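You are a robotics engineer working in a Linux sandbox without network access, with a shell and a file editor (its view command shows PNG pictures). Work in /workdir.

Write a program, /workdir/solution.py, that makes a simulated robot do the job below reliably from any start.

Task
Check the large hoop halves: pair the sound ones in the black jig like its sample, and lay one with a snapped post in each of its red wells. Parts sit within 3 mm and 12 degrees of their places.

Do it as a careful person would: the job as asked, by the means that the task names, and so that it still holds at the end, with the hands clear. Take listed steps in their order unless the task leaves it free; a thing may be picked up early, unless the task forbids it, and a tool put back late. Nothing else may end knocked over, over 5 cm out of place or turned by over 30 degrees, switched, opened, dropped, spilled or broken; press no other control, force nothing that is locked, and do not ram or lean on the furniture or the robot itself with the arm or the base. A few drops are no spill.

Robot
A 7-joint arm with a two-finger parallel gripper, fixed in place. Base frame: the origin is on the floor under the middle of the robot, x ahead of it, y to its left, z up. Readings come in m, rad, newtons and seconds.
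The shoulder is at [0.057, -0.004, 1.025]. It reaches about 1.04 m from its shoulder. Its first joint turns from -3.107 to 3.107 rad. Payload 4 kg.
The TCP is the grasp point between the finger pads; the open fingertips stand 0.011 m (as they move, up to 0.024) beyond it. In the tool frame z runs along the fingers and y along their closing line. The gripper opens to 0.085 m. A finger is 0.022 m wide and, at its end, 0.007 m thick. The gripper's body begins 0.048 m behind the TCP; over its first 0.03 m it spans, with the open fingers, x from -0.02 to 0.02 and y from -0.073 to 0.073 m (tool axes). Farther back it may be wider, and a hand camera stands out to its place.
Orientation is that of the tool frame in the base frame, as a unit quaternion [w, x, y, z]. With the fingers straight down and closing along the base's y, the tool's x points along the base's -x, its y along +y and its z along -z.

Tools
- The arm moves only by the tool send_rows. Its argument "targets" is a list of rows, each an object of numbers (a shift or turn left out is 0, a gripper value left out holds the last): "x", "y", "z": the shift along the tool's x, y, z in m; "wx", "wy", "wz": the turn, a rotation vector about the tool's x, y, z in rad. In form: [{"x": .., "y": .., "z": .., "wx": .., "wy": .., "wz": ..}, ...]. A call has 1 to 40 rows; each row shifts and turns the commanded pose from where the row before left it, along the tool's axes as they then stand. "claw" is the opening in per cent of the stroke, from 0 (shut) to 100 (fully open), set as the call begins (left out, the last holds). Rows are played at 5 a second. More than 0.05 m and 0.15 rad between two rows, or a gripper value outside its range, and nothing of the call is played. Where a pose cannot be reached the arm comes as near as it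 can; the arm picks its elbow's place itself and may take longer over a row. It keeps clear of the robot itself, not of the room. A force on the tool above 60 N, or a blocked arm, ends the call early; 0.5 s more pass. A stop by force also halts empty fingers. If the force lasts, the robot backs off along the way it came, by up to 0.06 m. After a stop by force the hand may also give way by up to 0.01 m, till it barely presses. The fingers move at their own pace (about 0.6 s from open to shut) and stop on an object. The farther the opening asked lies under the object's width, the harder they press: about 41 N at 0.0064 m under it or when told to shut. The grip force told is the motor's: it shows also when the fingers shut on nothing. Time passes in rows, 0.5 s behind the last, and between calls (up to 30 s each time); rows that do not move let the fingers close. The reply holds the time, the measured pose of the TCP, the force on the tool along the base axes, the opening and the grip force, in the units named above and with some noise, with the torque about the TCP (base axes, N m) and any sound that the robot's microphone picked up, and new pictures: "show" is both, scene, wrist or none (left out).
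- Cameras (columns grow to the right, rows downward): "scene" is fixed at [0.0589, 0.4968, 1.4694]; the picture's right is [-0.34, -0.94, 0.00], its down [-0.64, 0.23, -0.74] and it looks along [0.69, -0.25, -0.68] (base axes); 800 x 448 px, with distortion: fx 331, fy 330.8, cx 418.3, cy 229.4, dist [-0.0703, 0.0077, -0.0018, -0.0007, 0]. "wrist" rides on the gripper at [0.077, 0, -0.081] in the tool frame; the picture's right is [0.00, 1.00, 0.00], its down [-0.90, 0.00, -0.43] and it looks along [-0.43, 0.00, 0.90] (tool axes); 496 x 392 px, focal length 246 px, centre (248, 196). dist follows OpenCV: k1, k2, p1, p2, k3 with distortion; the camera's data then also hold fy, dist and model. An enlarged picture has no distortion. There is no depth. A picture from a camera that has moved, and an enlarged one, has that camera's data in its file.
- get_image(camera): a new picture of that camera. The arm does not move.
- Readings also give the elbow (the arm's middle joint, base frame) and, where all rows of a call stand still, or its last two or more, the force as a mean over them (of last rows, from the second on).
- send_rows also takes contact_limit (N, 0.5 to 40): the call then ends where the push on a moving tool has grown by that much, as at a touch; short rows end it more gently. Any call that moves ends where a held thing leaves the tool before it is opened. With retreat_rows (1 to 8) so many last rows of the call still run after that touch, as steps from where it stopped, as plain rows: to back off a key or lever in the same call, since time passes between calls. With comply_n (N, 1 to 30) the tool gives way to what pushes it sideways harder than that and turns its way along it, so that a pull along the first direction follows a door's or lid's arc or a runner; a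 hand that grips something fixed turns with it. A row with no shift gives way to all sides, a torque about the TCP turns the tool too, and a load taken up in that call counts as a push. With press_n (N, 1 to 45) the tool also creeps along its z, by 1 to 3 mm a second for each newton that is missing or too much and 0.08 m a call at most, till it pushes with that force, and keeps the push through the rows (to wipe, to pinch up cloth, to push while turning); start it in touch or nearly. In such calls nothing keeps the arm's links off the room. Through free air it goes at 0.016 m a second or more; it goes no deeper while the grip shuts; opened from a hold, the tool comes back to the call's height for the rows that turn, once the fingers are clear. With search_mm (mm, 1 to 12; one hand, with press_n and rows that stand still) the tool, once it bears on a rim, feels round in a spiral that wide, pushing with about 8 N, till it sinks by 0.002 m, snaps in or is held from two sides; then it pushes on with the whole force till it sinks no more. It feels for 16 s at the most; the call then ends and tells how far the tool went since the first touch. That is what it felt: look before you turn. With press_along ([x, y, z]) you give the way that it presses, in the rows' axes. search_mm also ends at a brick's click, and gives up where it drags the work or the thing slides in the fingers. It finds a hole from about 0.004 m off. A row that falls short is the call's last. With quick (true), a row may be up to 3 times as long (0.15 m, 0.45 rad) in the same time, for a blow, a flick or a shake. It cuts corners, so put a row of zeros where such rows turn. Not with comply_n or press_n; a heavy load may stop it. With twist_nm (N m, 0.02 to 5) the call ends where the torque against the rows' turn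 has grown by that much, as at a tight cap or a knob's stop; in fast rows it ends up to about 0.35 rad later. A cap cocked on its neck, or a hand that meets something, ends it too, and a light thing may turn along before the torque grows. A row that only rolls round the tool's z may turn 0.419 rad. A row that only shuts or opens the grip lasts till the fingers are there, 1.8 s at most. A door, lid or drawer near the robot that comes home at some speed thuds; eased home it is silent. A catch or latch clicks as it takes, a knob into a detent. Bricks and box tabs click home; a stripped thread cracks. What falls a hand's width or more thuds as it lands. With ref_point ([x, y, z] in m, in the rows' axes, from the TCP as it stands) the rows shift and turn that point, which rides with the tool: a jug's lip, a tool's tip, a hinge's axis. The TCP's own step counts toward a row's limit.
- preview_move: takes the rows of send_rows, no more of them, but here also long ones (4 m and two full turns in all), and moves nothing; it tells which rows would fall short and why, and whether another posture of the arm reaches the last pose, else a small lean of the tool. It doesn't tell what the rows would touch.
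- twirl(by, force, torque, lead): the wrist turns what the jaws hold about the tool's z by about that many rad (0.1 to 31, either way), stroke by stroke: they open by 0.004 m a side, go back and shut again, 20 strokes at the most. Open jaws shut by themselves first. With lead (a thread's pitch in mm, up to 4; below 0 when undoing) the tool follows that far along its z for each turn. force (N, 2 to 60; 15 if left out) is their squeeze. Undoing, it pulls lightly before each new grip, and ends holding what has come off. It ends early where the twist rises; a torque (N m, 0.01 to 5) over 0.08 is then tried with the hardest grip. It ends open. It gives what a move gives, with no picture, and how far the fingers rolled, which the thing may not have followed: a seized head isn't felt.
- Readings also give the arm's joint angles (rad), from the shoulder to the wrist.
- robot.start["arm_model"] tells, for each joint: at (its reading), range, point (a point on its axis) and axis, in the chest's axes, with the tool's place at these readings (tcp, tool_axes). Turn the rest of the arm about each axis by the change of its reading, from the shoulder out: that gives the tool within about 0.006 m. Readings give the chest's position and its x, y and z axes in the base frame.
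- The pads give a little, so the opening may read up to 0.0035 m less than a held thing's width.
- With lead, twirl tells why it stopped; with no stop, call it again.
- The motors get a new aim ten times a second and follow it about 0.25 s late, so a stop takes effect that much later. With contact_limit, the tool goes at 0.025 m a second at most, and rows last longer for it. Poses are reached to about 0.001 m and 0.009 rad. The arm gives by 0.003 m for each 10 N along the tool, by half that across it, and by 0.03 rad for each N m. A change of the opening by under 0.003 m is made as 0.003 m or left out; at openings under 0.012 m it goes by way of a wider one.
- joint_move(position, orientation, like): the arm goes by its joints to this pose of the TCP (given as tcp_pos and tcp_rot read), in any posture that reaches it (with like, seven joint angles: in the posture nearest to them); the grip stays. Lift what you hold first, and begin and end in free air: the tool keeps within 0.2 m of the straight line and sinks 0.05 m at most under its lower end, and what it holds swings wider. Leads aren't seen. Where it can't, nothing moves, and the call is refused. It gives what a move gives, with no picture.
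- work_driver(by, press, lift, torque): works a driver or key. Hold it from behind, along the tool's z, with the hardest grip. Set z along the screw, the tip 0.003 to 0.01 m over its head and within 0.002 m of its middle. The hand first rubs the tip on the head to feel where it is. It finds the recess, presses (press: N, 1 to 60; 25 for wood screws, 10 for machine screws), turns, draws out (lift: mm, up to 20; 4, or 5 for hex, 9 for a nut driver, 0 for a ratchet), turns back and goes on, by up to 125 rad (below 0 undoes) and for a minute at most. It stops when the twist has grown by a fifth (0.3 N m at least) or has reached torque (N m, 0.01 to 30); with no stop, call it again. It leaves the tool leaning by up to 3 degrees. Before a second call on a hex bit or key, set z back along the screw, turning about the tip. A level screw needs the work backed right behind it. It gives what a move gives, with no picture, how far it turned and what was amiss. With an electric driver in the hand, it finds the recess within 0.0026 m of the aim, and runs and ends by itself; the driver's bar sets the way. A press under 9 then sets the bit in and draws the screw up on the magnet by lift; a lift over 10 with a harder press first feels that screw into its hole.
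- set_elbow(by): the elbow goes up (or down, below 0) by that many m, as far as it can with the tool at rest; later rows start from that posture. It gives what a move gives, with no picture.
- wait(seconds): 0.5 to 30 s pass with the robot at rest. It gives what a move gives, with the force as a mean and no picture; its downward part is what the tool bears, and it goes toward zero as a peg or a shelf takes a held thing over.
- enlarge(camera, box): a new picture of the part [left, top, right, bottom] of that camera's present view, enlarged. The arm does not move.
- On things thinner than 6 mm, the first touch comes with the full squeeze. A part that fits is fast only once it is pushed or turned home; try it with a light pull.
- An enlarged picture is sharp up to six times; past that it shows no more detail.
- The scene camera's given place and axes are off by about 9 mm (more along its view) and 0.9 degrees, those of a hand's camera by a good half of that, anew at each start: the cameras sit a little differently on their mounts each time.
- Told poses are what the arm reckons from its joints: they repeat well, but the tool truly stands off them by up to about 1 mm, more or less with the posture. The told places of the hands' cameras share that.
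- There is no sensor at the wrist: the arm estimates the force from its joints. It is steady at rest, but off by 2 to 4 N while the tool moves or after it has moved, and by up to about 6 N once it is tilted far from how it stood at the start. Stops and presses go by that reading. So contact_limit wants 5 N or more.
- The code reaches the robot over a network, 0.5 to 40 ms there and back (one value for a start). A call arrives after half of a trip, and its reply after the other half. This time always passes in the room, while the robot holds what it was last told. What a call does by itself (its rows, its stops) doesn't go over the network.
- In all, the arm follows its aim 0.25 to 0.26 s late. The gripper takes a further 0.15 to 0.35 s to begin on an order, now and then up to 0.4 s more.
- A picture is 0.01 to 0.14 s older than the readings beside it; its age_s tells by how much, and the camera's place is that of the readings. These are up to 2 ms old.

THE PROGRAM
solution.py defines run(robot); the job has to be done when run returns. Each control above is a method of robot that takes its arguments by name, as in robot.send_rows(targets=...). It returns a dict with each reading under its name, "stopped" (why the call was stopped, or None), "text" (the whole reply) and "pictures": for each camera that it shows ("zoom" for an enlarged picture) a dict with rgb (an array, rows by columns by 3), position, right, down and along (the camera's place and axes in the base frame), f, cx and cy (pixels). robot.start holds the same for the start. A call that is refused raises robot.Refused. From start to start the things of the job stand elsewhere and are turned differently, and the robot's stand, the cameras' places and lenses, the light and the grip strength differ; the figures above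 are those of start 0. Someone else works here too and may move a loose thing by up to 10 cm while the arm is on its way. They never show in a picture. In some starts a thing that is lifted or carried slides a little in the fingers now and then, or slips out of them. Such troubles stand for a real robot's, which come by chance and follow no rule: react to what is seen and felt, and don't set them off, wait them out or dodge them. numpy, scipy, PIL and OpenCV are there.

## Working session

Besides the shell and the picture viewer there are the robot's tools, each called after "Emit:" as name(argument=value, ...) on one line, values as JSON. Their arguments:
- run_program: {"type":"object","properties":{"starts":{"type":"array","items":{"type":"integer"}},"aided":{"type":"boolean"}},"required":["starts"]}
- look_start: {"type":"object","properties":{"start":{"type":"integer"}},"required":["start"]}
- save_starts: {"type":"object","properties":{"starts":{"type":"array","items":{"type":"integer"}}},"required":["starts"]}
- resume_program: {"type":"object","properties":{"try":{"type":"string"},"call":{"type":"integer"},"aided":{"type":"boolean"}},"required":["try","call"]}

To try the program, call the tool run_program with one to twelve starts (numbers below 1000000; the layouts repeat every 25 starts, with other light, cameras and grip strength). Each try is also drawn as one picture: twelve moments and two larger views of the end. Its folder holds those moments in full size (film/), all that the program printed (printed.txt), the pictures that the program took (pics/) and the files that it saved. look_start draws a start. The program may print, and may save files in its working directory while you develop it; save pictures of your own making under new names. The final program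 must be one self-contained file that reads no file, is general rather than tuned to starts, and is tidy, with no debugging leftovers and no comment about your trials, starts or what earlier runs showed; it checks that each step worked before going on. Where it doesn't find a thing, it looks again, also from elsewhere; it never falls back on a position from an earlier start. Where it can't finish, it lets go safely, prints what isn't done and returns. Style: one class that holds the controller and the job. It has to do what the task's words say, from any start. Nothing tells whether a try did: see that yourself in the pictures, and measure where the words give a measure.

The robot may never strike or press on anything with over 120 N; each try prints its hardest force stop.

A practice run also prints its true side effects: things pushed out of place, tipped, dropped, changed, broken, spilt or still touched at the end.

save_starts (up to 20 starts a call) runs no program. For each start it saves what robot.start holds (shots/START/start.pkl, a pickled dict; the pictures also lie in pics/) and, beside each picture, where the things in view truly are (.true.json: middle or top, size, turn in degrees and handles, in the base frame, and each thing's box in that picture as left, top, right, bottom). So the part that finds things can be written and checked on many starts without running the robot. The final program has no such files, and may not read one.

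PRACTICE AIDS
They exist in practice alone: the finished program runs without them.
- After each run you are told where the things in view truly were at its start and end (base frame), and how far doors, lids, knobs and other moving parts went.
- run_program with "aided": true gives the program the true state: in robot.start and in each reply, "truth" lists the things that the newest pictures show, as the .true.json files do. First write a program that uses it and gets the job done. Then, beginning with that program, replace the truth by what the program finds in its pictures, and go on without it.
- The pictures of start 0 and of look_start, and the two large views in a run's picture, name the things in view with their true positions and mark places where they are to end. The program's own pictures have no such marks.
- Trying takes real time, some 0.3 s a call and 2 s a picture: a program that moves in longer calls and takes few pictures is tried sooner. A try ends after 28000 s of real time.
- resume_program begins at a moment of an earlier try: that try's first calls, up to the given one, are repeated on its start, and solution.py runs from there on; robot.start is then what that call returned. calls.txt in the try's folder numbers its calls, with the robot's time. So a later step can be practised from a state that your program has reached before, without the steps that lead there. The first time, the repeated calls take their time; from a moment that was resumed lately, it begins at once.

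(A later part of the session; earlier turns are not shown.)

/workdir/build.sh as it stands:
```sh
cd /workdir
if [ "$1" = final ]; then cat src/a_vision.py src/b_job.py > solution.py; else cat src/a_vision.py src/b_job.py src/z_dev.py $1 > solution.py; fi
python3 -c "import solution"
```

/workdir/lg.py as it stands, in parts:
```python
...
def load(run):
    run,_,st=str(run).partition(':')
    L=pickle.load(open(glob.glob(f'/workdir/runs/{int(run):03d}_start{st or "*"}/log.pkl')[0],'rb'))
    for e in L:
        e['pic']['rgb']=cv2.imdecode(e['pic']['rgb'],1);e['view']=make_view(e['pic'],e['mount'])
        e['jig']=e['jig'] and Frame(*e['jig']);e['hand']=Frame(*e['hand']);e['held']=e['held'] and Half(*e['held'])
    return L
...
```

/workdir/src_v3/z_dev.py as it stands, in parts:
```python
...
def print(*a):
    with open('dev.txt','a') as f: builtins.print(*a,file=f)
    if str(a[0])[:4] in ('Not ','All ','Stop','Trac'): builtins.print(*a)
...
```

View /tmp/m1.png

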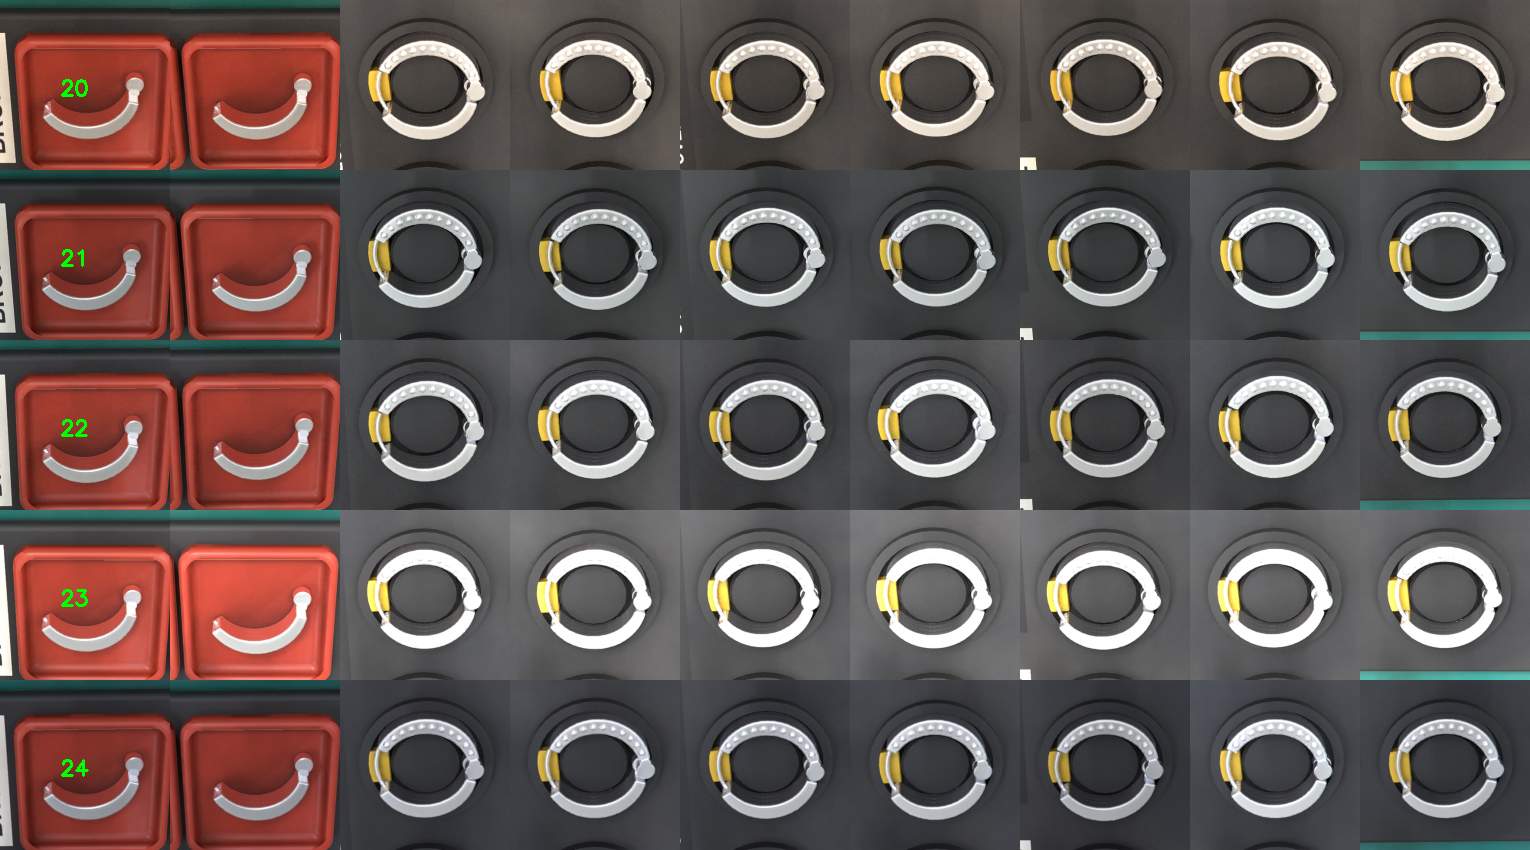

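View /tmp/m2.png

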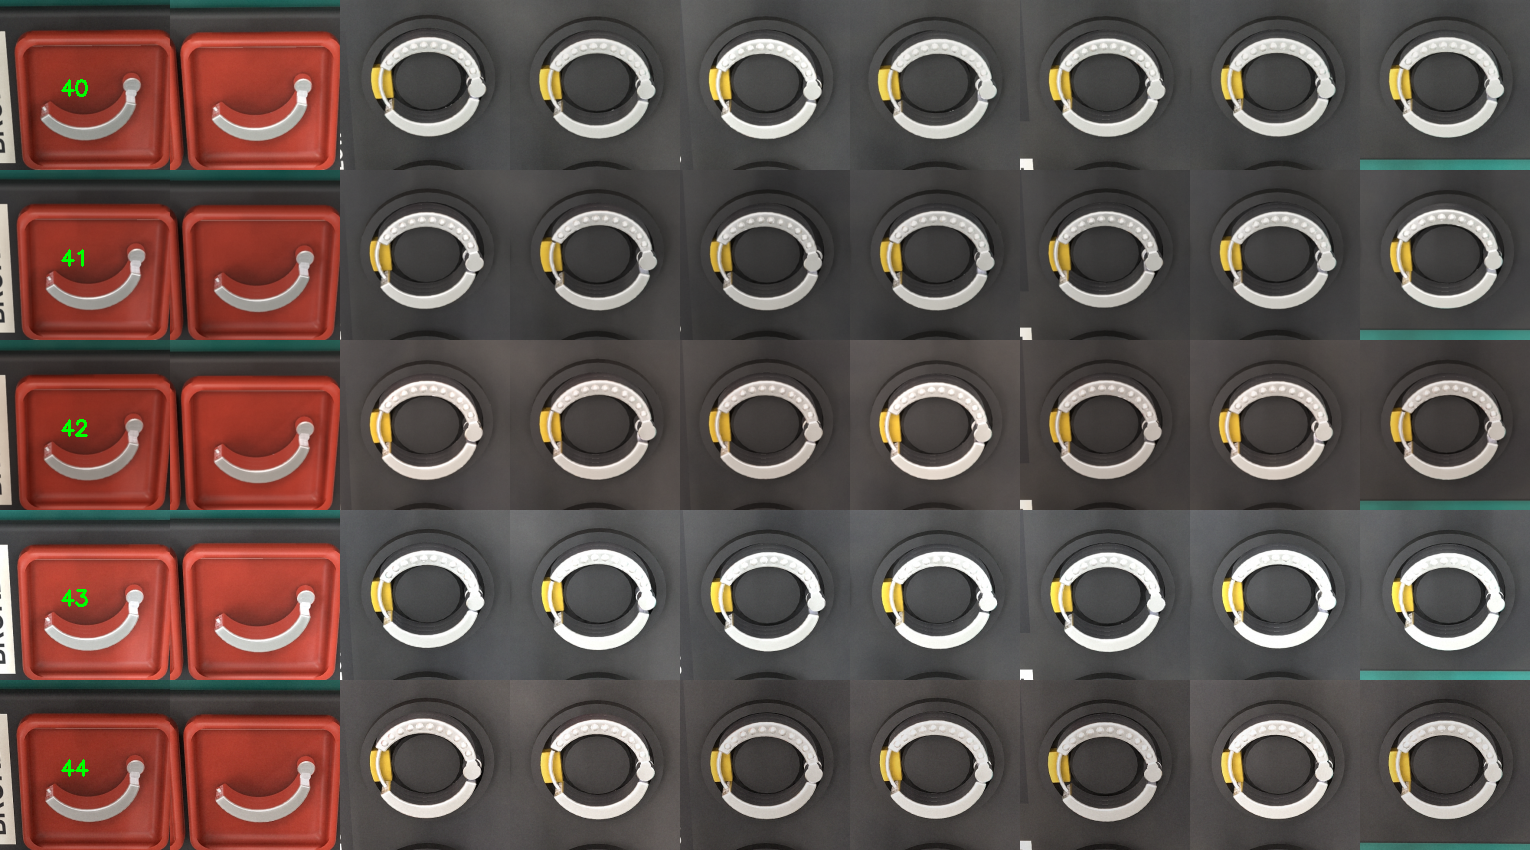

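```bash
cd /workdir && cp solution.py final_v1.py && cat > sb.py <<'E'
import sys,glob,cv2,numpy as np,re
run=int(sys.argv[1]); rows=[]
for d in sorted(glob.glob(f'/workdir/runs/{run:03d}_start*'),key=lambda d:int(d.split('start')[1])):
    s=d.split('start')[1]
    P=sorted(glob.glob(d+'/pics/*.png'),key=lambda f:int(re.findall(r'/(\d+)_[a-z]+\.png',f)[0]))
    P=[p for p in P if 'scene' not in p]
    k=''.join('W' if 'wrist' in p else 'z' for p in P)
    print(s,re.sub(r'(.)\1*',lambda m:m[1]+str(len(m[0]))+' ',k))
    W=[i for i,c in enumerate(k) if c=='W']
    # a locate_jig followed by an inspection and a new sweep marks a setback
    for a in W[18:-1:7]:
        ims=[cv2.resize(cv2.imread(p),(300,237),interpolation=cv2.INTER_AREA) for p in P[a-4:a+1]]
        r=np.hstack(ims); cv2.putText(r,s+' '+P[a].split('/')[-1],(5,20),0,.6,(0,255,0),2); rows.append(r)
if rows: cv2.imwrite('/tmp/m.png',np.vstack(rows))
print(len(rows))
E
python3 sb.py 23
```

```text
20 W12 z8 W1 z3 W1 z5 W1 z3 W2 z6 W1 z2 W1 z9 W1 z2 W1 z5 W1 z3 W2 z63 W1 z18 
21 W12 z12 W1 z3 W1 z5 W2 z1 W1 z6 W1 z2 W1 z12 W1 z2 W1 z5 W2 z1 W1 z69 W1 z18 
22 W12 z6 W1 z5 W1 z5 W1 z3 W2 z73 W1 z18 
23 W12 z8 W1 z3 W1 z4 W1 z3 W2 z38 W1 z10 W1 z3 W2 z1 W1 z3 W2 z3 W1 z10 W1 z4 W2 z1 W1 z2 W1 z1 W1 z3 W1 z10 W1 z4 W2 z1 W1 z3 W2 z3 W1 z10 W1 z4 W2 z2 W1 z4 W2 z26 W1 z14 W1 z1 W1 z1 W1 z1 W1 z2 W2 z8 W1 z18 
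24 W14 z7 W1 z3 W1 z6 W1 z2 W1 z1 W1 z7 W1 z2 W1 z6 W1 z3 W1 z6 W1 z2 W1 z1 W1 z33 W1 z8 W1 z5 W1 z1 W1 z4 W1 z1 W1 z1 W1 z39 W1 z18 
40 W12 z8 W1 z3 W1 z7 W1 z3 W2 z70 W1 z18 
41 W12 z8 W1 z1 W1 z5 W1 z3 W2 z70 W1 z18 
42 W12 z7 W1 z4 W1 z7 W1 z2 W2 z72 W1 z16 W3 z2 W3 z4 W1 z18 
43 W12 z7 W1 z4 W1 z6 W1 z2 W2 z6 W1 z2 W1 z7 W1 z3 W1 z5 W1 z2 W2 z69 W1 z18 
44 W12 z5 W1 z4 W1 z7 W1 z3 W2 z12 W1 z2 W1 z7 W1 z2 W1 z6 W1 z3 W2 z66 W1 z18 
13
```

```bash
cd /workdir && cat > sb.py <<'E'
import sys,glob,cv2,numpy as np,re,json
run=int(sys.argv[1]); rows=[]; sel=sys.argv[2:]
for d in sorted(glob.glob(f'/workdir/runs/{run:03d}_start*'),key=lambda d:int(d.split('start')[1])):
    s=d.split('start')[1]
    if sel and s not in sel: continue
    P=sorted(glob.glob(d+'/pics/*.png'),key=lambda f:int(re.findall(r'/(\d+)_[a-z]+\.png',f)[0]))
    P=[p for p in P if 'scene' not in p]
    J=[json.load(open(p[:-3]+'json')) for p in P]
    # H: high sweep, W: other wrist picture, s: zoom from high up, z: close zoom
    k=''.join(('H' if j['position'][2]>1.055 else 'W') if 'wrist' in p else ('s' if j['position'][2]>1.02 else 'z') for p,j in zip(P,J))
    print(s,re.sub(r'(.)\1*',lambda m:m[1]+str(len(m[0]))+' ',k.replace('s','')))
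    A=[m.start()+1 for m in re.finditer('zW',k)][:-1]
    for a in A:
        ims=[cv2.resize(cv2.imread(p),(240,190),interpolation=cv2.INTER_AREA) for p in P[a-5:a+1]]
        r=np.hstack(ims); cv2.putText(r,s+' '+P[a].split('/')[-1],(5,20),0,.6,(0,255,0),2); rows.append(r)
if rows: cv2.imwrite('/tmp/m.png',np.vstack(rows))
print(len(rows))
E
python3 sb.py 23
```

```text
20 H2 W9 H5 W1 z6 W1 z2 H5 W1 z63 W1 z18 
21 H2 W9 H5 W1 z6 W1 z2 H5 W1 z69 W1 z18 
22 H2 W9 H5 W1 z73 W1 z18 
23 H2 W9 H5 W1 z38 W1 z10 H5 W1 z3 W1 z10 H5 W1 z3 W1 z10 H5 W1 z3 W1 z10 H5 W1 z26 W1 z14 H5 W1 z8 W1 z18 
24 H4 W9 H5 W1 z7 W1 z2 H5 W1 z33 W1 z8 H5 W1 z39 W1 z18 
40 H2 W9 H5 W1 z70 W1 z18 
41 H2 W9 H5 W1 z70 W1 z18 
42 H2 W9 H5 W1 z72 W1 z16 H5 W1 z4 W1 z18 
43 H2 W9 H5 W1 z6 W1 z2 H5 W1 z69 W1 z18 
44 H2 W9 H5 W1 z12 W1 z2 H5 W1 z66 W1 z18 
12
```

View /tmp/m.png

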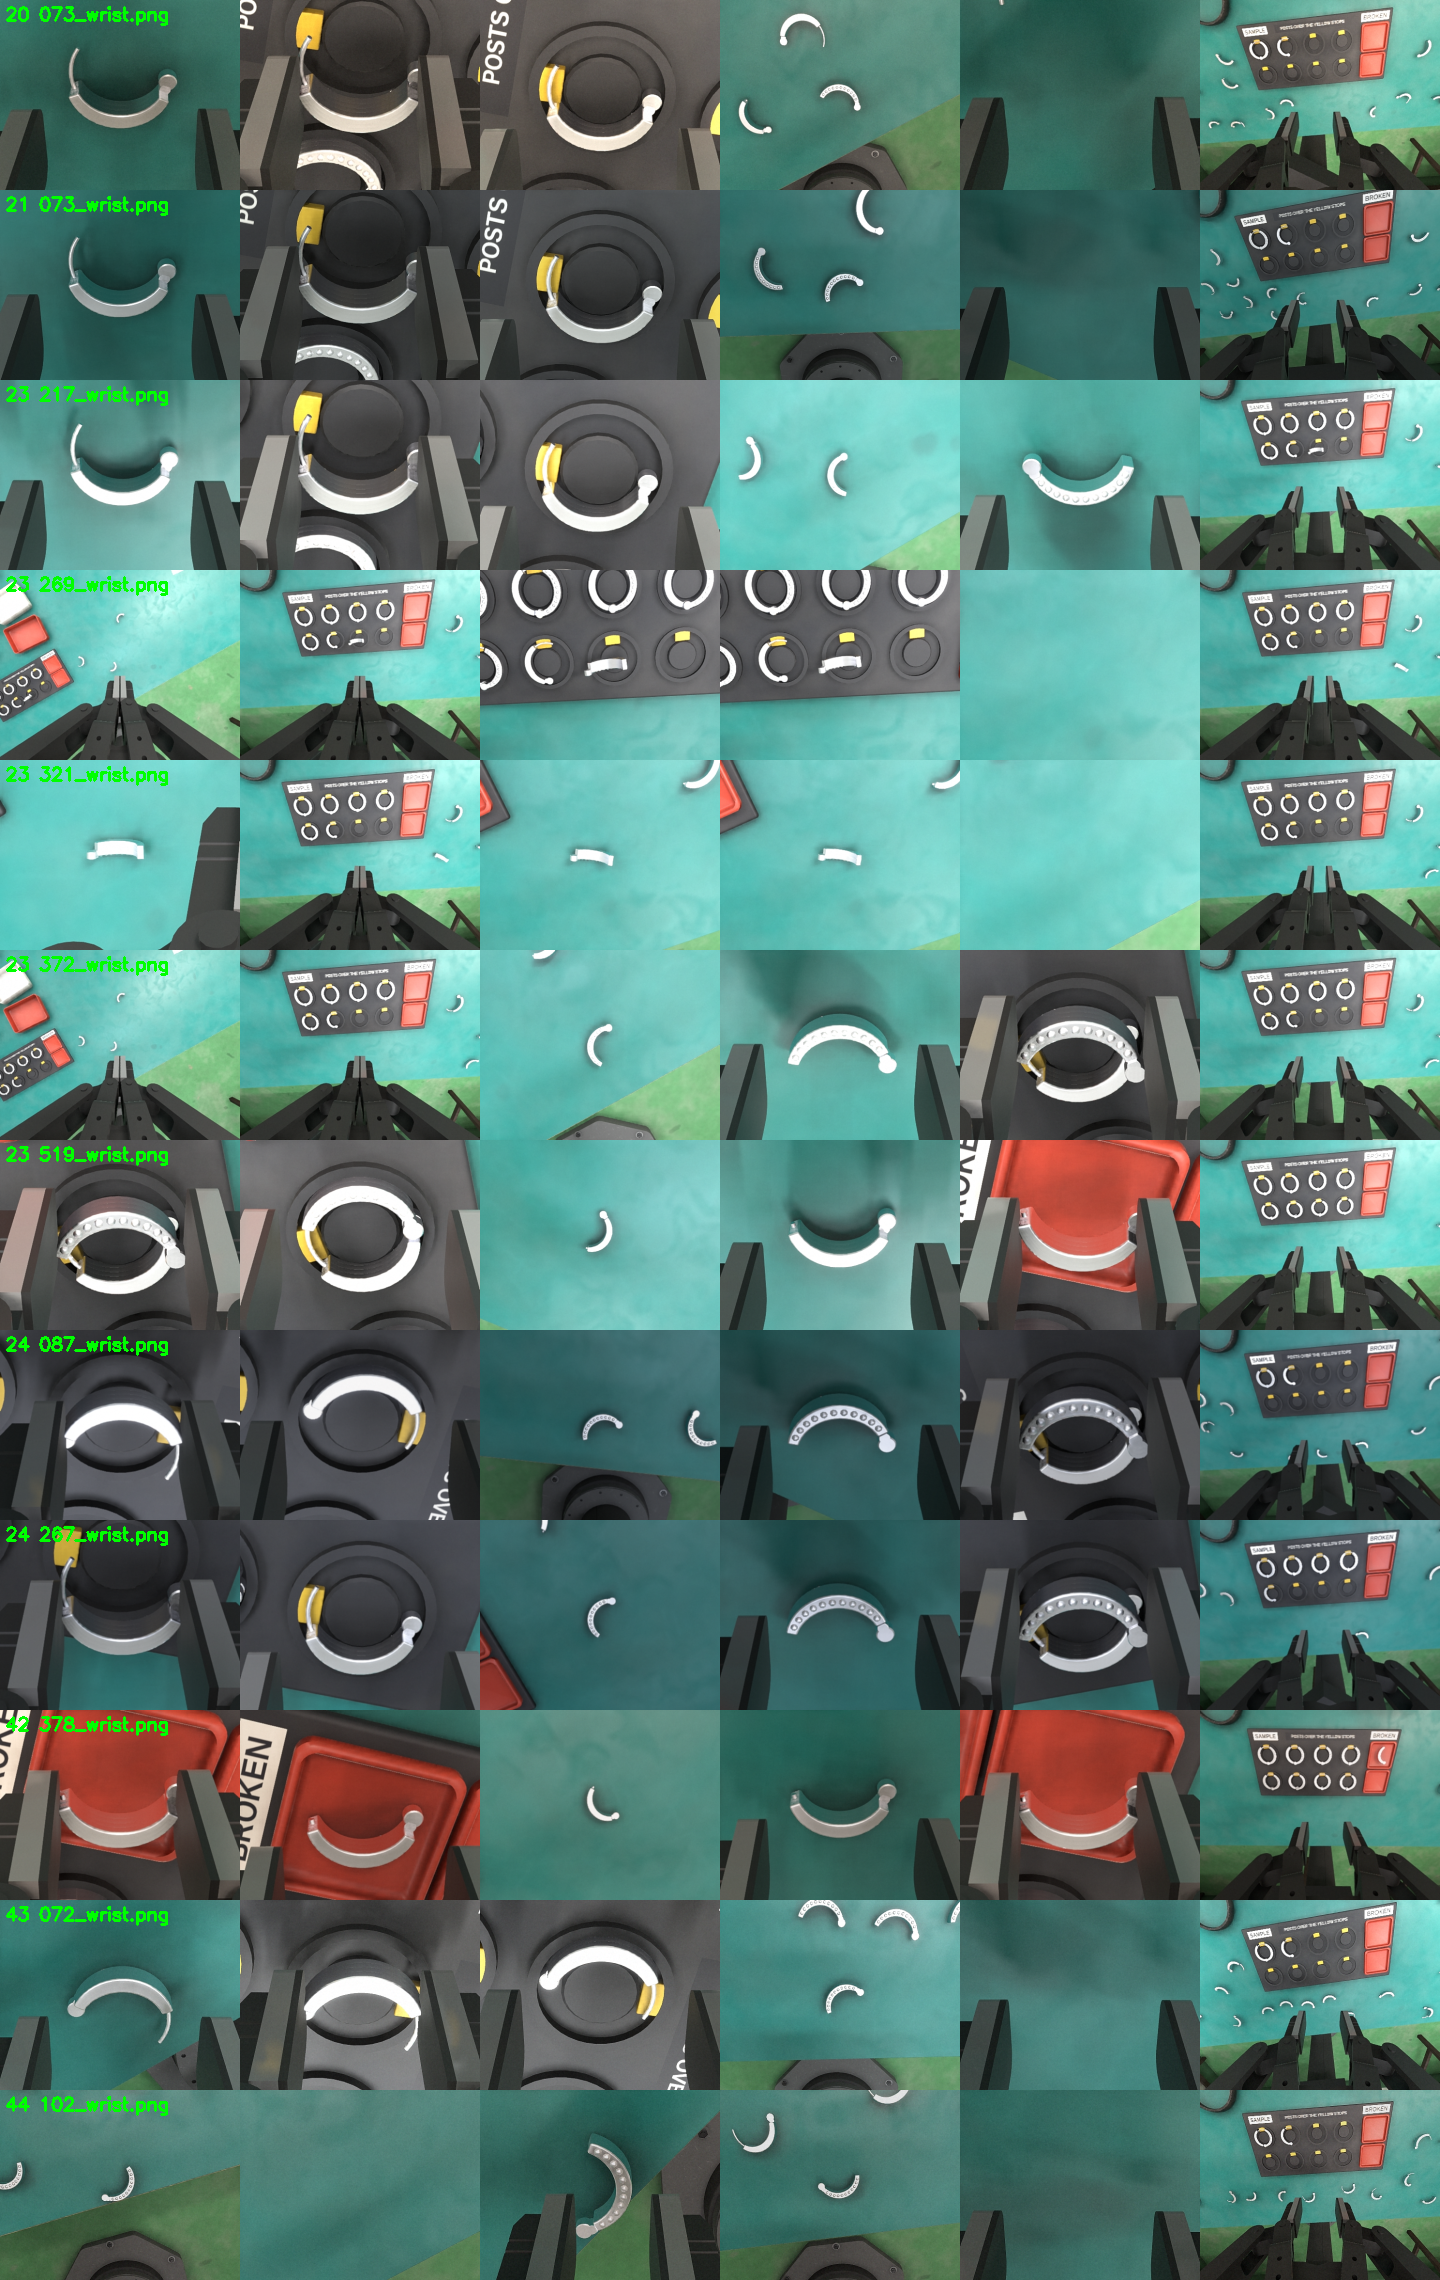

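```bash
cd /workdir && sh build.sh
```

```text
(no output)
```

Emit:
run_program(starts=[1000,2001,3002,4003,5004,6005,7006,8007,9008,10009,11010,12011], aided=true)

```text
start 1000: the program ran to its end; ended at 742 s after 464 calls; force stops 0; side effects: none; picture: runs/024_start1000/film.png
truly, at the start (base frame, m): black pairing jig middle [0.675, -0.05, 0.767], turned -90.0 degrees; post half middle [0.515, -0.12, 0.764], turned -65.0 degrees; beaded catch half middle [0.611, 0.196, 0.764], turned 50.0 degrees; post half middle [0.578, 0.119, 0.764], turned -179.0 degrees; broken hoop half middle [0.538, 0.025, 0.764], turned 117.0 degrees; beaded catch half middle [0.523, -0.025, 0.764], turned -30.0 degrees; post half middle [0.566, 0.229, 0.764], turned 176.0 degrees; beaded catch half middle [0.663, 0.159, 0.764], turned -101.0 degrees; post half middle [0.492, 0.19, 0.764], turned -178.0 degrees; beaded catch half middle [0.735, -0.306, 0.764], turned 82.0 degrees; post half middle [0.536, -0.231, 0.764], turned -99.0 degrees; beaded catch half middle [0.626, -0.249, 0.764], turned -49.0 degrees; post half middle [0.555, -0.173, 0.764], turned 67.0 degrees; beaded catch half middle [0.566, -0.115, 0.764], turned -89.0 degrees; broken hoop half middle [0.64, -0.366, 0.764], turned 65.0 degrees; post half middle [0.494, -0.303, 0.764], turned 116.0 degrees
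truly, at the end (base frame, m): black pairing jig middle [0.675, -0.05, 0.767], turned -90.0 degrees; post half middle [0.646, -0.043, 0.77], turned -91.0 degrees; beaded catch half middle [0.692, -0.104, 0.77], turned -90.0 degrees; post half middle [0.693, 0.008, 0.77], turned -92.0 degrees; broken hoop half middle [0.695, -0.155, 0.771], turned -90.0 degrees; beaded catch half middle [0.692, -0.004, 0.77], turned -90.0 degrees; post half middle [0.645, 0.008, 0.77], turned -91.0 degrees; beaded catch half middle [0.645, 0.046, 0.77], turned -90.0 degrees; post half middle [0.646, -0.092, 0.77], turned -91.0 degrees; beaded catch half middle [0.645, -0.104, 0.77], turned -90.0 degrees; post half middle [0.645, 0.057, 0.77], turned -91.0 degrees; beaded catch half middle [0.644, -0.004, 0.77], turned -90.0 degrees; post half middle [0.693, -0.092, 0.77], turned -91.0 degrees; beaded catch half middle [0.693, -0.054, 0.77], turned -90.0 degrees; broken hoop half middle [0.645, -0.155, 0.771], turned -91.0 degrees; post half middle [0.694, -0.042, 0.77], turned -91.0 degrees
All halves are in place.

start 2001: the program ran to its end; ended at 762 s after 464 calls; force stops 0; side effects: none; picture: runs/024_start2001/film.png
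truly, at the start (base frame, m): black pairing jig middle [0.675, 0.0, 0.767], turned -90.0 degrees; post half middle [0.529, 0.236, 0.764], turned 154.0 degrees; beaded catch half middle [0.568, 0.001, 0.764], turned 90.0 degrees; post half middle [0.59, 0.216, 0.764], turned 105.0 degrees; broken hoop half middle [0.587, 0.109, 0.764], turned -11.0 degrees; beaded catch half middle [0.663, 0.348, 0.764], turned -135.0 degrees; post half middle [0.722, 0.334, 0.764], turned 172.0 degrees; beaded catch half middle [0.633, 0.267, 0.764], turned -167.0 degrees; post half middle [0.532, 0.167, 0.764], turned -130.0 degrees; beaded catch half middle [0.602, -0.265, 0.764], turned -97.0 degrees; post half middle [0.545, -0.339, 0.764], turned -142.0 degrees; beaded catch half middle [0.543, -0.087, 0.764], turned -14.0 degrees; post half middle [0.641, -0.205, 0.764], turned 156.0 degrees; beaded catch half middle [0.781, -0.211, 0.764], turned -91.0 degrees; broken hoop half middle [0.568, -0.196, 0.764], turned 169.0 degrees; post half middle [0.621, -0.34, 0.764], turned 128.0 degrees
truly, at the end (base frame, m): black pairing jig middle [0.679, -0.026, 0.767], turned -90.0 degrees; post half middle [0.697, -0.019, 0.77], turned -91.0 degrees; beaded catch half middle [0.696, -0.031, 0.77], turned -90.0 degrees; post half middle [0.697, -0.069, 0.77], turned -91.0 degrees; broken hoop half middle [0.651, -0.132, 0.771], turned -91.0 degrees; beaded catch half middle [0.649, -0.031, 0.77], turned -90.0 degrees; post half middle [0.649, -0.069, 0.77], turned -91.0 degrees; beaded catch half middle [0.648, 0.069, 0.77], turned -90.0 degrees; post half middle [0.698, 0.031, 0.77], turned -92.0 degrees; beaded catch half middle [0.696, -0.081, 0.77], turned -90.0 degrees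; post half middle [0.649, 0.081, 0.77], turned -91.0 degrees; beaded catch half middle [0.696, 0.019, 0.77], turned -91.0 degrees; post half middle [0.65, 0.031, 0.77], turned -91.0 degrees; beaded catch half middle [0.648, -0.081, 0.77], turned -89.0 degrees; broken hoop half middle [0.7, -0.132, 0.771], turned -91.0 degrees; post half middle [0.65, -0.019, 0.77], turned -91.0 degrees
All halves are in place.

start 3002: the program ran to its end; ended at 638 s after 390 calls; force stops 0; side effects: none; picture: runs/024_start3002/film.png
truly, at the start (base frame, m): black pairing jig middle [0.675, -0.05, 0.767], turned -90.0 degrees; post half middle [0.559, 0.058, 0.764], turned -125.0 degrees; beaded catch half middle [0.601, 0.14, 0.764], turned 96.0 degrees; post half middle [0.669, 0.175, 0.764], turned -68.0 degrees; broken hoop half middle [0.509, 0.066, 0.764], turned -180.0 degrees; beaded catch half middle [0.64, 0.294, 0.764], turned -104.0 degrees; post half middle [0.583, 0.221, 0.764], turned 1.0 degrees; beaded catch half middle [0.683, 0.121, 0.764], turned 70.0 degrees; post half middle [0.564, -0.026, 0.764], turned 60.0 degrees; beaded catch half middle [0.581, -0.213, 0.764], turned 163.0 degrees; post half middle [0.504, -0.242, 0.764], turned -113.0 degrees; beaded catch half middle [0.685, -0.369, 0.764], turned -2.0 degrees; post half middle [0.838, -0.249, 0.764], turned 41.0 degrees; beaded catch half middle [0.5, -0.076, 0.764], turned -176.0 degrees; broken hoop half middle [0.627, -0.274, 0.764], turned -39.0 degrees; post half middle [0.646, -0.419, 0.764], turned -157.0 degrees
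truly, at the end (base frame, m): black pairing jig middle [0.675, -0.05, 0.767], turned -90.0 degrees; post half middle [0.694, -0.042, 0.77], turned -91.0 degrees; beaded catch half middle [0.693, -0.054, 0.77], turned -90.0 degrees; post half middle [0.646, 0.007, 0.77], turned -90.0 degrees; broken hoop half middle [0.695, -0.154, 0.771], turned -90.0 degrees; beaded catch half middle [0.645, -0.005, 0.77], turned -89.0 degrees; post half middle [0.694, -0.093, 0.77], turned -91.0 degrees; beaded catch half middle [0.644, 0.045, 0.77], turned -90.0 degrees; post half middle [0.693, 0.007, 0.77], turned -91.0 degrees; beaded catch half middle [0.693, -0.104, 0.77], turned -90.0 degrees; post half middle [0.645, 0.057, 0.77], turned -92.0 degrees; beaded catch half middle [0.644, -0.054, 0.77], turned -90.0 degrees; post half middle [0.646, -0.093, 0.77], turned -92.0 degrees; beaded catch half middle [0.692, -0.005, 0.77], turned -89.0 degrees; broken hoop half middle [0.646, -0.155, 0.771], turned -91.0 degrees; post half middle [0.646, -0.043, 0.77], turned -91.0 degrees
All halves are in place.

start 4003: the program ran to its end; ended at 839 s after 493 calls; force stops 0; side effects: none; picture: runs/024_start4003/film.png
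truly, at the start (base frame, m): black pairing jig middle [0.725, -0.05, 0.767], turned -90.0 degrees; post half middle [0.616, 0.012, 0.764], turned 91.0 degrees; beaded catch half middle [0.639, 0.116, 0.764], turned 81.0 degrees; post half middle [0.676, 0.33, 0.764], turned -115.0 degrees; broken hoop half middle [0.657, 0.183, 0.764], turned 81.0 degrees; beaded catch half middle [0.569, -0.082, 0.764], turned 24.0 degrees; post half middle [0.709, 0.157, 0.764], turned 123.0 degrees; beaded catch half middle [0.69, 0.269, 0.764], turned 17.0 degrees; post half middle [0.562, 0.119, 0.764], turned 80.0 degrees; beaded catch half middle [0.705, -0.355, 0.764], turned -54.0 degrees; post half middle [0.601, -0.229, 0.764], turned -62.0 degrees; beaded catch half middle [0.893, -0.265, 0.764], turned -24.0 degrees; post half middle [0.682, -0.259, 0.764], turned 62.0 degrees; beaded catch half middle [0.569, -0.285, 0.764], turned -151.0 degrees; broken hoop half middle [0.644, -0.324, 0.764], turned -85.0 degrees; post half middle [0.588, -0.165, 0.764], turned -86.0 degrees
truly, at the end (base frame, m): black pairing jig middle [0.725, -0.05, 0.767], turned -90.0 degrees; post half middle [0.744, -0.043, 0.77], turned -91.0 degrees; beaded catch half middle [0.743, -0.104, 0.77], turned -90.0 degrees; post half middle [0.696, -0.092, 0.77], turned -91.0 degrees; broken hoop half middle [0.745, -0.154, 0.771], turned -91.0 degrees; beaded catch half middle [0.744, -0.005, 0.77], turned -90.0 degrees; post half middle [0.695, 0.008, 0.77], turned -90.0 degrees; beaded catch half middle [0.695, 0.045, 0.77], turned -90.0 degrees; post half middle [0.696, 0.057, 0.77], turned -91.0 degrees; beaded catch half middle [0.694, -0.005, 0.77], turned -90.0 degrees; post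 half middle [0.744, -0.093, 0.77], turned -91.0 degrees; beaded catch half middle [0.695, -0.104, 0.77], turned -89.0 degrees; post half middle [0.696, -0.042, 0.77], turned -92.0 degrees; beaded catch half middle [0.743, -0.054, 0.77], turned -90.0 degrees; broken hoop half middle [0.695, -0.155, 0.771], turned -90.0 degrees; post half middle [0.744, 0.007, 0.77], turned -91.0 degrees
All halves are in place.

start 5004: the program ran to its end; ended at 621 s after 373 calls; force stops 0; side effects: none; picture: runs/024_start5004/film.png
truly, at the start (base frame, m): black pairing jig middle [0.675, -0.05, 0.767], turned -90.0 degrees; post half middle [0.562, 0.041, 0.764], turned -14.0 degrees; beaded catch half middle [0.559, -0.108, 0.764], turned 105.0 degrees; post half middle [0.672, 0.169, 0.764], turned 51.0 degrees; broken hoop half middle [0.521, 0.005, 0.764], turned -6.0 degrees; beaded catch half middle [0.607, 0.16, 0.764], turned -87.0 degrees; post half middle [0.534, 0.333, 0.764], turned 124.0 degrees; beaded catch half middle [0.507, 0.168, 0.764], turned -113.0 degrees; post half middle [0.524, 0.246, 0.764], turned 85.0 degrees; beaded catch half middle [0.502, 0.06, 0.764], turned -30.0 degrees; post half middle [0.677, -0.302, 0.764], turned 80.0 degrees; beaded catch half middle [0.547, -0.169, 0.764], turned -149.0 degrees; post half middle [0.742, -0.241, 0.764], turned 162.0 degrees; beaded catch half middle [0.806, -0.255, 0.764], turned 131.0 degrees; broken hoop half middle [0.551, -0.375, 0.764], turned -77.0 degrees; post half middle [0.679, -0.232, 0.764], turned 158.0 degrees
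truly, at the end (base frame, m): black pairing jig middle [0.675, -0.05, 0.767], turned -90.0 degrees; post half middle [0.694, -0.043, 0.77], turned -93.0 degrees; beaded catch half middle [0.692, -0.004, 0.77], turned -90.0 degrees; post half middle [0.646, 0.057, 0.77], turned -91.0 degrees; broken hoop half middle [0.695, -0.156, 0.771], turned -91.0 degrees; beaded catch half middle [0.645, 0.046, 0.77], turned -89.0 degrees; post half middle [0.693, -0.092, 0.77], turned -90.0 degrees; beaded catch half middle [0.645, -0.055, 0.77], turned -89.0 degrees; post half middle [0.693, 0.007, 0.77], turned -91.0 degrees; beaded catch half middle [0.645, -0.005, 0.77], turned -90.0 degrees; post half middle [0.646, -0.043, 0.77], turned -90.0 degrees; beaded catch half middle [0.692, -0.055, 0.77], turned -92.0 degrees; post half middle [0.646, -0.092, 0.77], turned -92.0 degrees; beaded catch half middle [0.645, -0.105, 0.77], turned -91.0 degrees; broken hoop half middle [0.646, -0.155, 0.771], turned -90.0 degrees; post half middle [0.645, 0.007, 0.77], turned -91.0 degrees
All halves are in place.

start 6005: the program ran to its end; ended at 959 s after 596 calls; force stops 0; side effects: none; picture: runs/024_start6005/film.png
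truly, at the start (base frame, m): black pairing jig middle [0.625, 0.3, 0.767], turned -90.0 degrees; post half middle [0.55, 0.133, 0.764], turned -127.0 degrees; beaded catch half middle [0.623, 0.533, 0.764], turned -38.0 degrees; post half middle [0.449, 0.544, 0.764], turned 168.0 degrees; broken hoop half middle [0.51, 0.64, 0.764], turned 57.0 degrees; beaded catch half middle [0.548, 0.478, 0.764], turned -51.0 degrees; post half middle [0.446, 0.409, 0.764], turned -50.0 degrees; beaded catch half middle [0.499, 0.432, 0.764], turned -19.0 degrees; beaded catch half middle [0.544, 0.005, 0.764], turned 14.0 degrees; post half middle [0.65, 0.054, 0.764], turned 111.0 degrees; beaded catch half middle [0.635, -0.011, 0.764], turned 35.0 degrees; post half middle [0.483, -0.056, 0.764], turned 110.0 degrees; beaded catch half middle [0.471, 0.094, 0.764], turned 152.0 degrees; broken hoop half middle [0.495, 0.167, 0.764], turned -3.0 degrees; post half middle [0.714, 0.024, 0.764], turned 132.0 degrees; beaded catch half middle [0.667, 0.132, 0.764], turned 94.0 degrees
truly, at the end (base frame, m): black pairing jig middle [0.625, 0.3, 0.767], turned -90.0 degrees; post half middle [0.644, 0.308, 0.77], turned -91.0 degrees; beaded catch half middle [0.595, 0.246, 0.77], turned -89.0 degrees; post half middle [0.596, 0.307, 0.77], turned -90.0 degrees; broken hoop half middle [0.596, 0.195, 0.771], turned -90.0 degrees; beaded catch half middle [0.596, 0.296, 0.77], turned -90.0 degrees; post half middle [0.643, 0.257, 0.77], turned -92.0 degrees; beaded catch half middle [0.594, 0.395, 0.77], turned -89.0 degrees; post half middle [0.596, 0.257, 0.77], turned -90.0 degrees; beaded catch half middle [0.643, 0.345, 0.77], turned -92.0 degrees; post half middle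 [0.595, 0.408, 0.77], turned -91.0 degrees; beaded catch half middle [0.643, 0.295, 0.77], turned -90.0 degrees; post half middle [0.643, 0.357, 0.77], turned -91.0 degrees; beaded catch half middle [0.642, 0.246, 0.77], turned -90.0 degrees; broken hoop half middle [0.645, 0.195, 0.771], turned -91.0 degrees; post half middle [0.595, 0.357, 0.77], turned -91.0 degrees
All halves are in place.

start 7006: the program ran to its end; ended at 636 s after 376 calls; force stops 0; side effects: none; picture: runs/024_start7006/film.png
truly, at the start (base frame, m): black pairing jig middle [0.725, 0.0, 0.767], turned -90.0 degrees; post half middle [0.617, 0.325, 0.764], turned 113.0 degrees; beaded catch half middle [0.573, 0.069, 0.764], turned 94.0 degrees; broken hoop half middle [0.69, 0.245, 0.764], turned 31.0 degrees; beaded catch half middle [0.569, -0.052, 0.764], turned 143.0 degrees; post half middle [0.572, 0.119, 0.764], turned -133.0 degrees; beaded catch half middle [0.738, 0.212, 0.764], turned 0.0 degrees; post half middle [0.656, 0.171, 0.764], turned -171.0 degrees; beaded catch half middle [0.562, -0.266, 0.764], turned 15.0 degrees; post half middle [0.568, 0.002, 0.764], turned -26.0 degrees; beaded catch half middle [0.641, -0.196, 0.764], turned -105.0 degrees; post half middle [0.59, -0.207, 0.764], turned 55.0 degrees; beaded catch half middle [0.68, -0.235, 0.764], turned -92.0 degrees; broken hoop half middle [0.62, 0.007, 0.764], turned 75.0 degrees; post half middle [0.633, -0.286, 0.764], turned -24.0 degrees; beaded catch half middle [0.696, -0.168, 0.764], turned 62.0 degrees
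truly, at the end (base frame, m): black pairing jig middle [0.725, 0.0, 0.767], turned -90.0 degrees; post half middle [0.696, 0.007, 0.77], turned -91.0 degrees; beaded catch half middle [0.743, -0.055, 0.77], turned -90.0 degrees; post half middle [0.695, -0.043, 0.77], turned -90.0 degrees; broken hoop half middle [0.695, -0.105, 0.771], turned -90.0 degrees; beaded catch half middle [0.741, -0.004, 0.77], turned -91.0 degrees; post half middle [0.743, 0.008, 0.77], turned -91.0 degrees; beaded catch half middle [0.695, -0.055, 0.77], turned -89.0 degrees; post half middle [0.695, 0.108, 0.77], turned -91.0 degrees; beaded catch half middle [0.743, 0.046, 0.77], turned -91.0 degrees; post half middle [0.744, 0.057, 0.77], turned -92.0 degrees; beaded catch half middle [0.694, 0.096, 0.77], turned -91.0 degrees; beaded catch half middle [0.695, -0.005, 0.77], turned -90.0 degrees; broken hoop half middle [0.744, -0.105, 0.771], turned -90.0 degrees; post half middle [0.696, 0.058, 0.77], turned -90.0 degrees; beaded catch half middle [0.695, 0.046, 0.77], turned -89.0 degrees
All halves are in place.

start 8007: the program ran to its end; ended at 849 s after 517 calls; force stops 0; side effects: none; picture: runs/024_start8007/film.png
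truly, at the start (base frame, m): black pairing jig middle [0.371, 0.513, 0.767], turned -45.0 degrees; post half middle [0.621, 0.486, 0.764], turned -85.0 degrees; post half middle [0.103, 0.528, 0.764], turned -47.0 degrees; broken hoop half middle [0.247, 0.472, 0.764], turned 118.0 degrees; beaded catch half middle [0.227, 0.407, 0.764], turned -21.0 degrees; post half middle [0.191, 0.689, 0.764], turned -102.0 degrees; beaded catch half middle [0.484, 0.242, 0.764], turned -67.0 degrees; post half middle [0.168, 0.574, 0.764], turned 75.0 degrees; beaded catch half middle [0.554, 0.313, 0.764], turned -33.0 degrees; post half middle [0.323, 0.329, 0.764], turned -88.0 degrees; beaded catch half middle [0.534, 0.379, 0.764], turned -24.0 degrees; broken hoop half middle [0.469, 0.319, 0.764], turned 93.0 degrees; post half middle [0.596, 0.391, 0.764], turned 28.0 degrees; beaded catch half middle [0.336, 0.394, 0.764], turned 87.0 degrees
truly, at the end (base frame, m): black pairing jig middle [0.371, 0.513, 0.767], turned -45.0 degrees; post half middle [0.38, 0.462, 0.77], turned -47.0 degrees; beaded catch half middle [0.388, 0.453, 0.77], turned -45.0 degrees; post half middle [0.343, 0.566, 0.77], turned -46.0 degrees; broken hoop half middle [0.459, 0.452, 0.771], turned -46.0 degrees; beaded catch half middle [0.422, 0.487, 0.77], turned -44.0 degrees; post half middle [0.31, 0.532, 0.77], turned -47.0 degrees; beaded catch half middle [0.353, 0.488, 0.77], turned -45.0 degrees; post half middle [0.345, 0.497, 0.77], turned -46.0 degrees; beaded catch half middle [0.387, 0.521, 0.77], turned -45.0 degrees; post half middle [0.415, 0.496, 0.77], turned -47.0 degrees; beaded catch half middle [0.283, 0.559, 0.77], turned -45.0 degrees; post half middle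 [0.379, 0.531, 0.77], turned -46.0 degrees; beaded catch half middle [0.318, 0.523, 0.77], turned -45.0 degrees; broken hoop half middle [0.425, 0.417, 0.771], turned -46.0 degrees; post half middle [0.275, 0.567, 0.77], turned -46.0 degrees
All halves are in place.

start 9008: the program ran to its end; ended at 1599 s after 1029 calls; force stops 0; side effects: none; picture: runs/024_start9008/film.png
truly, at the start (base frame, m): black pairing jig middle [0.725, 0.05, 0.767], turned -90.0 degrees; post half middle [0.547, -0.097, 0.764], turned -93.0 degrees; beaded catch half middle [0.623, 0.142, 0.764], turned 79.0 degrees; post half middle [0.558, 0.166, 0.764], turned -129.0 degrees; broken hoop half middle [0.642, 0.276, 0.764], turned -52.0 degrees; beaded catch half middle [0.726, 0.339, 0.764], turned -44.0 degrees; post half middle [0.564, 0.351, 0.764], turned -82.0 degrees; beaded catch half middle [0.628, 0.362, 0.764], turned 5.0 degrees; post half middle [0.734, 0.276, 0.764], turned 40.0 degrees; beaded catch half middle [0.603, -0.008, 0.764], turned 175.0 degrees; post half middle [0.568, 0.048, 0.764], turned -50.0 degrees; beaded catch half middle [0.887, -0.161, 0.764], turned -141.0 degrees; post half middle [0.709, -0.127, 0.764], turned 39.0 degrees; beaded catch half middle [0.636, -0.147, 0.764], turned 119.0 degrees; broken hoop half middle [0.809, -0.327, 0.764], turned -126.0 degrees; post half middle [0.719, -0.23, 0.764], turned -7.0 degrees
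truly, at the end (base frame, m): black pairing jig middle [0.725, 0.05, 0.767], turned -90.0 degrees; post half middle [0.743, 0.007, 0.77], turned -90.0 degrees; beaded catch half middle [0.744, 0.046, 0.77], turned -91.0 degrees; post half middle [0.744, 0.058, 0.77], turned -92.0 degrees; broken hoop half middle [0.745, -0.055, 0.771], turned -91.0 degrees; beaded catch half middle [0.695, 0.096, 0.77], turned -91.0 degrees; post half middle [0.695, 0.158, 0.77], turned -92.0 degrees; beaded catch half middle [0.694, 0.146, 0.77], turned -90.0 degrees; post half middle [0.696, 0.057, 0.77], turned -91.0 degrees; beaded catch half middle [0.743, 0.096, 0.77], turned -89.0 degrees; post half middle [0.744, 0.107, 0.77], turned -91.0 degrees; beaded catch half middle [0.694, -0.004, 0.77], turned -91.0 degrees; post half middle [0.695, 0.108, 0.77], turned -92.0 degrees; beaded catch half middle [0.743, -0.004, 0.77], turned -89.0 degrees; broken hoop half middle [0.696, -0.055, 0.771], turned -91.0 degrees; post half middle [0.695, 0.008, 0.77], turned -91.0 degrees
All halves are in place.

start 10009: the program ran to its end; ended at 586 s after 359 calls; force stops 0; side effects: none; picture: runs/024_start10009/film.png
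truly, at the start (base frame, m): black pairing jig middle [0.675, 0.05, 0.767], turned -90.0 degrees; post half middle [0.519, 0.244, 0.764], turned 85.0 degrees; beaded catch half middle [0.55, 0.152, 0.764], turned 40.0 degrees; post half middle [0.562, 0.297, 0.764], turned -158.0 degrees; broken hoop half middle [0.523, 0.365, 0.764], turned 116.0 degrees; beaded catch half middle [0.571, 0.219, 0.764], turned -163.0 degrees; post half middle [0.638, 0.253, 0.764], turned -77.0 degrees; beaded catch half middle [0.699, 0.405, 0.764], turned 147.0 degrees; post half middle [0.678, 0.353, 0.764], turned 14.0 degrees; beaded catch half middle [0.579, -0.22, 0.764], turned -116.0 degrees; post half middle [0.52, -0.057, 0.764], turned -16.0 degrees; beaded catch half middle [0.518, -0.147, 0.764], turned -147.0 degrees; post half middle [0.653, -0.188, 0.764], turned 174.0 degrees; beaded catch half middle [0.846, -0.155, 0.764], turned -106.0 degrees; broken hoop half middle [0.633, -0.301, 0.764], turned 141.0 degrees; post half middle [0.52, 0.049, 0.764], turned -12.0 degrees
truly, at the end (base frame, m): black pairing jig middle [0.675, 0.05, 0.767], turned -90.0 degrees; post half middle [0.646, 0.057, 0.77], turned -91.0 degrees; beaded catch half middle [0.693, 0.046, 0.77], turned -90.0 degrees; post half middle [0.693, 0.008, 0.77], turned -91.0 degrees; broken hoop half middle [0.695, -0.054, 0.771], turned -91.0 degrees; beaded catch half middle [0.645, 0.096, 0.77], turned -90.0 degrees; post half middle [0.646, 0.107, 0.77], turned -92.0 degrees; beaded catch half middle [0.646, 0.046, 0.77], turned -90.0 degrees; post half middle [0.646, 0.007, 0.77], turned -92.0 degrees; beaded catch half middle [0.645, 0.146, 0.77], turned -89.0 degrees; post half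 middle [0.694, 0.057, 0.77], turned -91.0 degrees; beaded catch half middle [0.692, 0.096, 0.77], turned -90.0 degrees; post half middle [0.646, 0.158, 0.77], turned -91.0 degrees; beaded catch half middle [0.646, -0.004, 0.77], turned -90.0 degrees; broken hoop half middle [0.646, -0.055, 0.771], turned -91.0 degrees; post half middle [0.694, 0.107, 0.77], turned -92.0 degrees
All halves are in place.

start 11010: the program ran to its end; ended at 966 s after 593 calls; force stops 0; side effects: none; picture: runs/024_start11010/film.png
truly, at the start (base frame, m): black pairing jig middle [0.575, 0.15, 0.767], turned -90.0 degrees; post half middle [0.469, 0.336, 0.764], turned -46.0 degrees; beaded catch half middle [0.465, 0.268, 0.764], turned 143.0 degrees; post half middle [0.471, 0.188, 0.764], turned 75.0 degrees; broken hoop half middle [0.446, 0.393, 0.764], turned -68.0 degrees; beaded catch half middle [0.471, 0.109, 0.764], turned -99.0 degrees; post half middle [0.452, 0.499, 0.764], turned 116.0 degrees; beaded catch half middle [0.55, 0.422, 0.764], turned -112.0 degrees; post half middle [0.601, 0.448, 0.764], turned 51.0 degrees; beaded catch half middle [0.393, 0.382, 0.764], turned 133.0 degrees; post half middle [0.423, 0.037, 0.764], turned 81.0 degrees; beaded catch half middle [0.622, -0.066, 0.764], turned -84.0 degrees; post half middle [0.697, -0.037, 0.764], turned -47.0 degrees; beaded catch half middle [0.488, -0.217, 0.764], turned 104.0 degrees; broken hoop half middle [0.457, -0.038, 0.764], turned 92.0 degrees; post half middle [0.513, -0.028, 0.764], turned 140.0 degrees
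truly, at the end (base frame, m): black pairing jig middle [0.575, 0.15, 0.767], turned -90.0 degrees; post half middle [0.594, 0.107, 0.77], turned -92.0 degrees; beaded catch half middle [0.592, 0.146, 0.77], turned -89.0 degrees; post half middle [0.593, 0.157, 0.77], turned -90.0 degrees; broken hoop half middle [0.546, 0.045, 0.771], turned -91.0 degrees; beaded catch half middle [0.593, 0.196, 0.77], turned -90.0 degrees; post half middle [0.545, 0.207, 0.77], turned -92.0 degrees; beaded catch half middle [0.545, 0.096, 0.77], turned -89.0 degrees; post half middle [0.545, 0.107, 0.77], turned -90.0 degrees; beaded catch half middle [0.545, 0.145, 0.77], turned -90.0 degrees; post half middle [0.544, 0.257, 0.77], turned -92.0 degrees; beaded catch half middle [0.545, 0.196, 0.77], turned -90.0 degrees; post half middle [0.545, 0.157, 0.77], turned -91.0 degrees; beaded catch half middle [0.593, 0.096, 0.77], turned -90.0 degrees; broken hoop half middle [0.595, 0.045, 0.771], turned -90.0 degrees; post half middle [0.593, 0.208, 0.77], turned -91.0 degrees
All halves are in place.

start 12011: the program ran to its end; ended at 682 s after 413 calls; force stops 1, the hardest at 60 N; side effects: none; picture: runs/024_start12011/film.png
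truly, at the start (base frame, m): black pairing jig middle [0.675, -0.05, 0.767], turned -90.0 degrees; post half middle [0.512, 0.225, 0.764], turned 120.0 degrees; beaded catch half middle [0.65, 0.144, 0.764], turned 69.0 degrees; post half middle [0.546, 0.066, 0.764], turned -46.0 degrees; broken hoop half middle [0.547, 0.14, 0.764], turned -117.0 degrees; beaded catch half middle [0.556, -0.008, 0.764], turned -176.0 degrees; post half middle [0.627, 0.325, 0.764], turned -147.0 degrees; beaded catch half middle [0.568, -0.1, 0.764], turned 122.0 degrees; post half middle [0.697, 0.257, 0.764], turned -17.0 degrees; beaded catch half middle [0.552, -0.356, 0.764], turned -117.0 degrees; post half middle [0.579, -0.187, 0.764], turned -162.0 degrees; beaded catch half middle [0.712, -0.371, 0.764], turned 111.0 degrees; post half middle [0.767, -0.313, 0.764], turned 44.0 degrees; beaded catch half middle [0.502, -0.15, 0.764], turned 177.0 degrees; broken hoop half middle [0.842, -0.242, 0.764], turned 69.0 degrees; post half middle [0.576, -0.282, 0.764], turned -169.0 degrees
truly, at the end (base frame, m): black pairing jig middle [0.675, -0.05, 0.767], turned -90.0 degrees; post half middle [0.646, 0.057, 0.77], turned -91.0 degrees; beaded catch half middle [0.644, 0.046, 0.77], turned -90.0 degrees; post half middle [0.694, 0.008, 0.77], turned -91.0 degrees; broken hoop half middle [0.695, -0.154, 0.771], turned -92.0 degrees; beaded catch half middle [0.693, -0.054, 0.77], turned -90.0 degrees; post half middle [0.645, 0.008, 0.77], turned -90.0 degrees; beaded catch half middle [0.694, -0.105, 0.77], turned -90.0 degrees; post half middle [0.646, -0.042, 0.77], turned -90.0 degrees; beaded catch half middle [0.644, -0.004, 0.77], turned -89.0 degrees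; post half middle [0.694, -0.042, 0.77], turned -91.0 degrees; beaded catch half middle [0.645, -0.104, 0.77], turned -91.0 degrees; post half middle [0.646, -0.093, 0.77], turned -92.0 degrees; beaded catch half middle [0.693, -0.004, 0.77], turned -90.0 degrees; broken hoop half middle [0.645, -0.155, 0.771], turned -91.0 degrees; post half middle [0.694, -0.092, 0.77], turned -91.0 degrees
All halves are in place.
```

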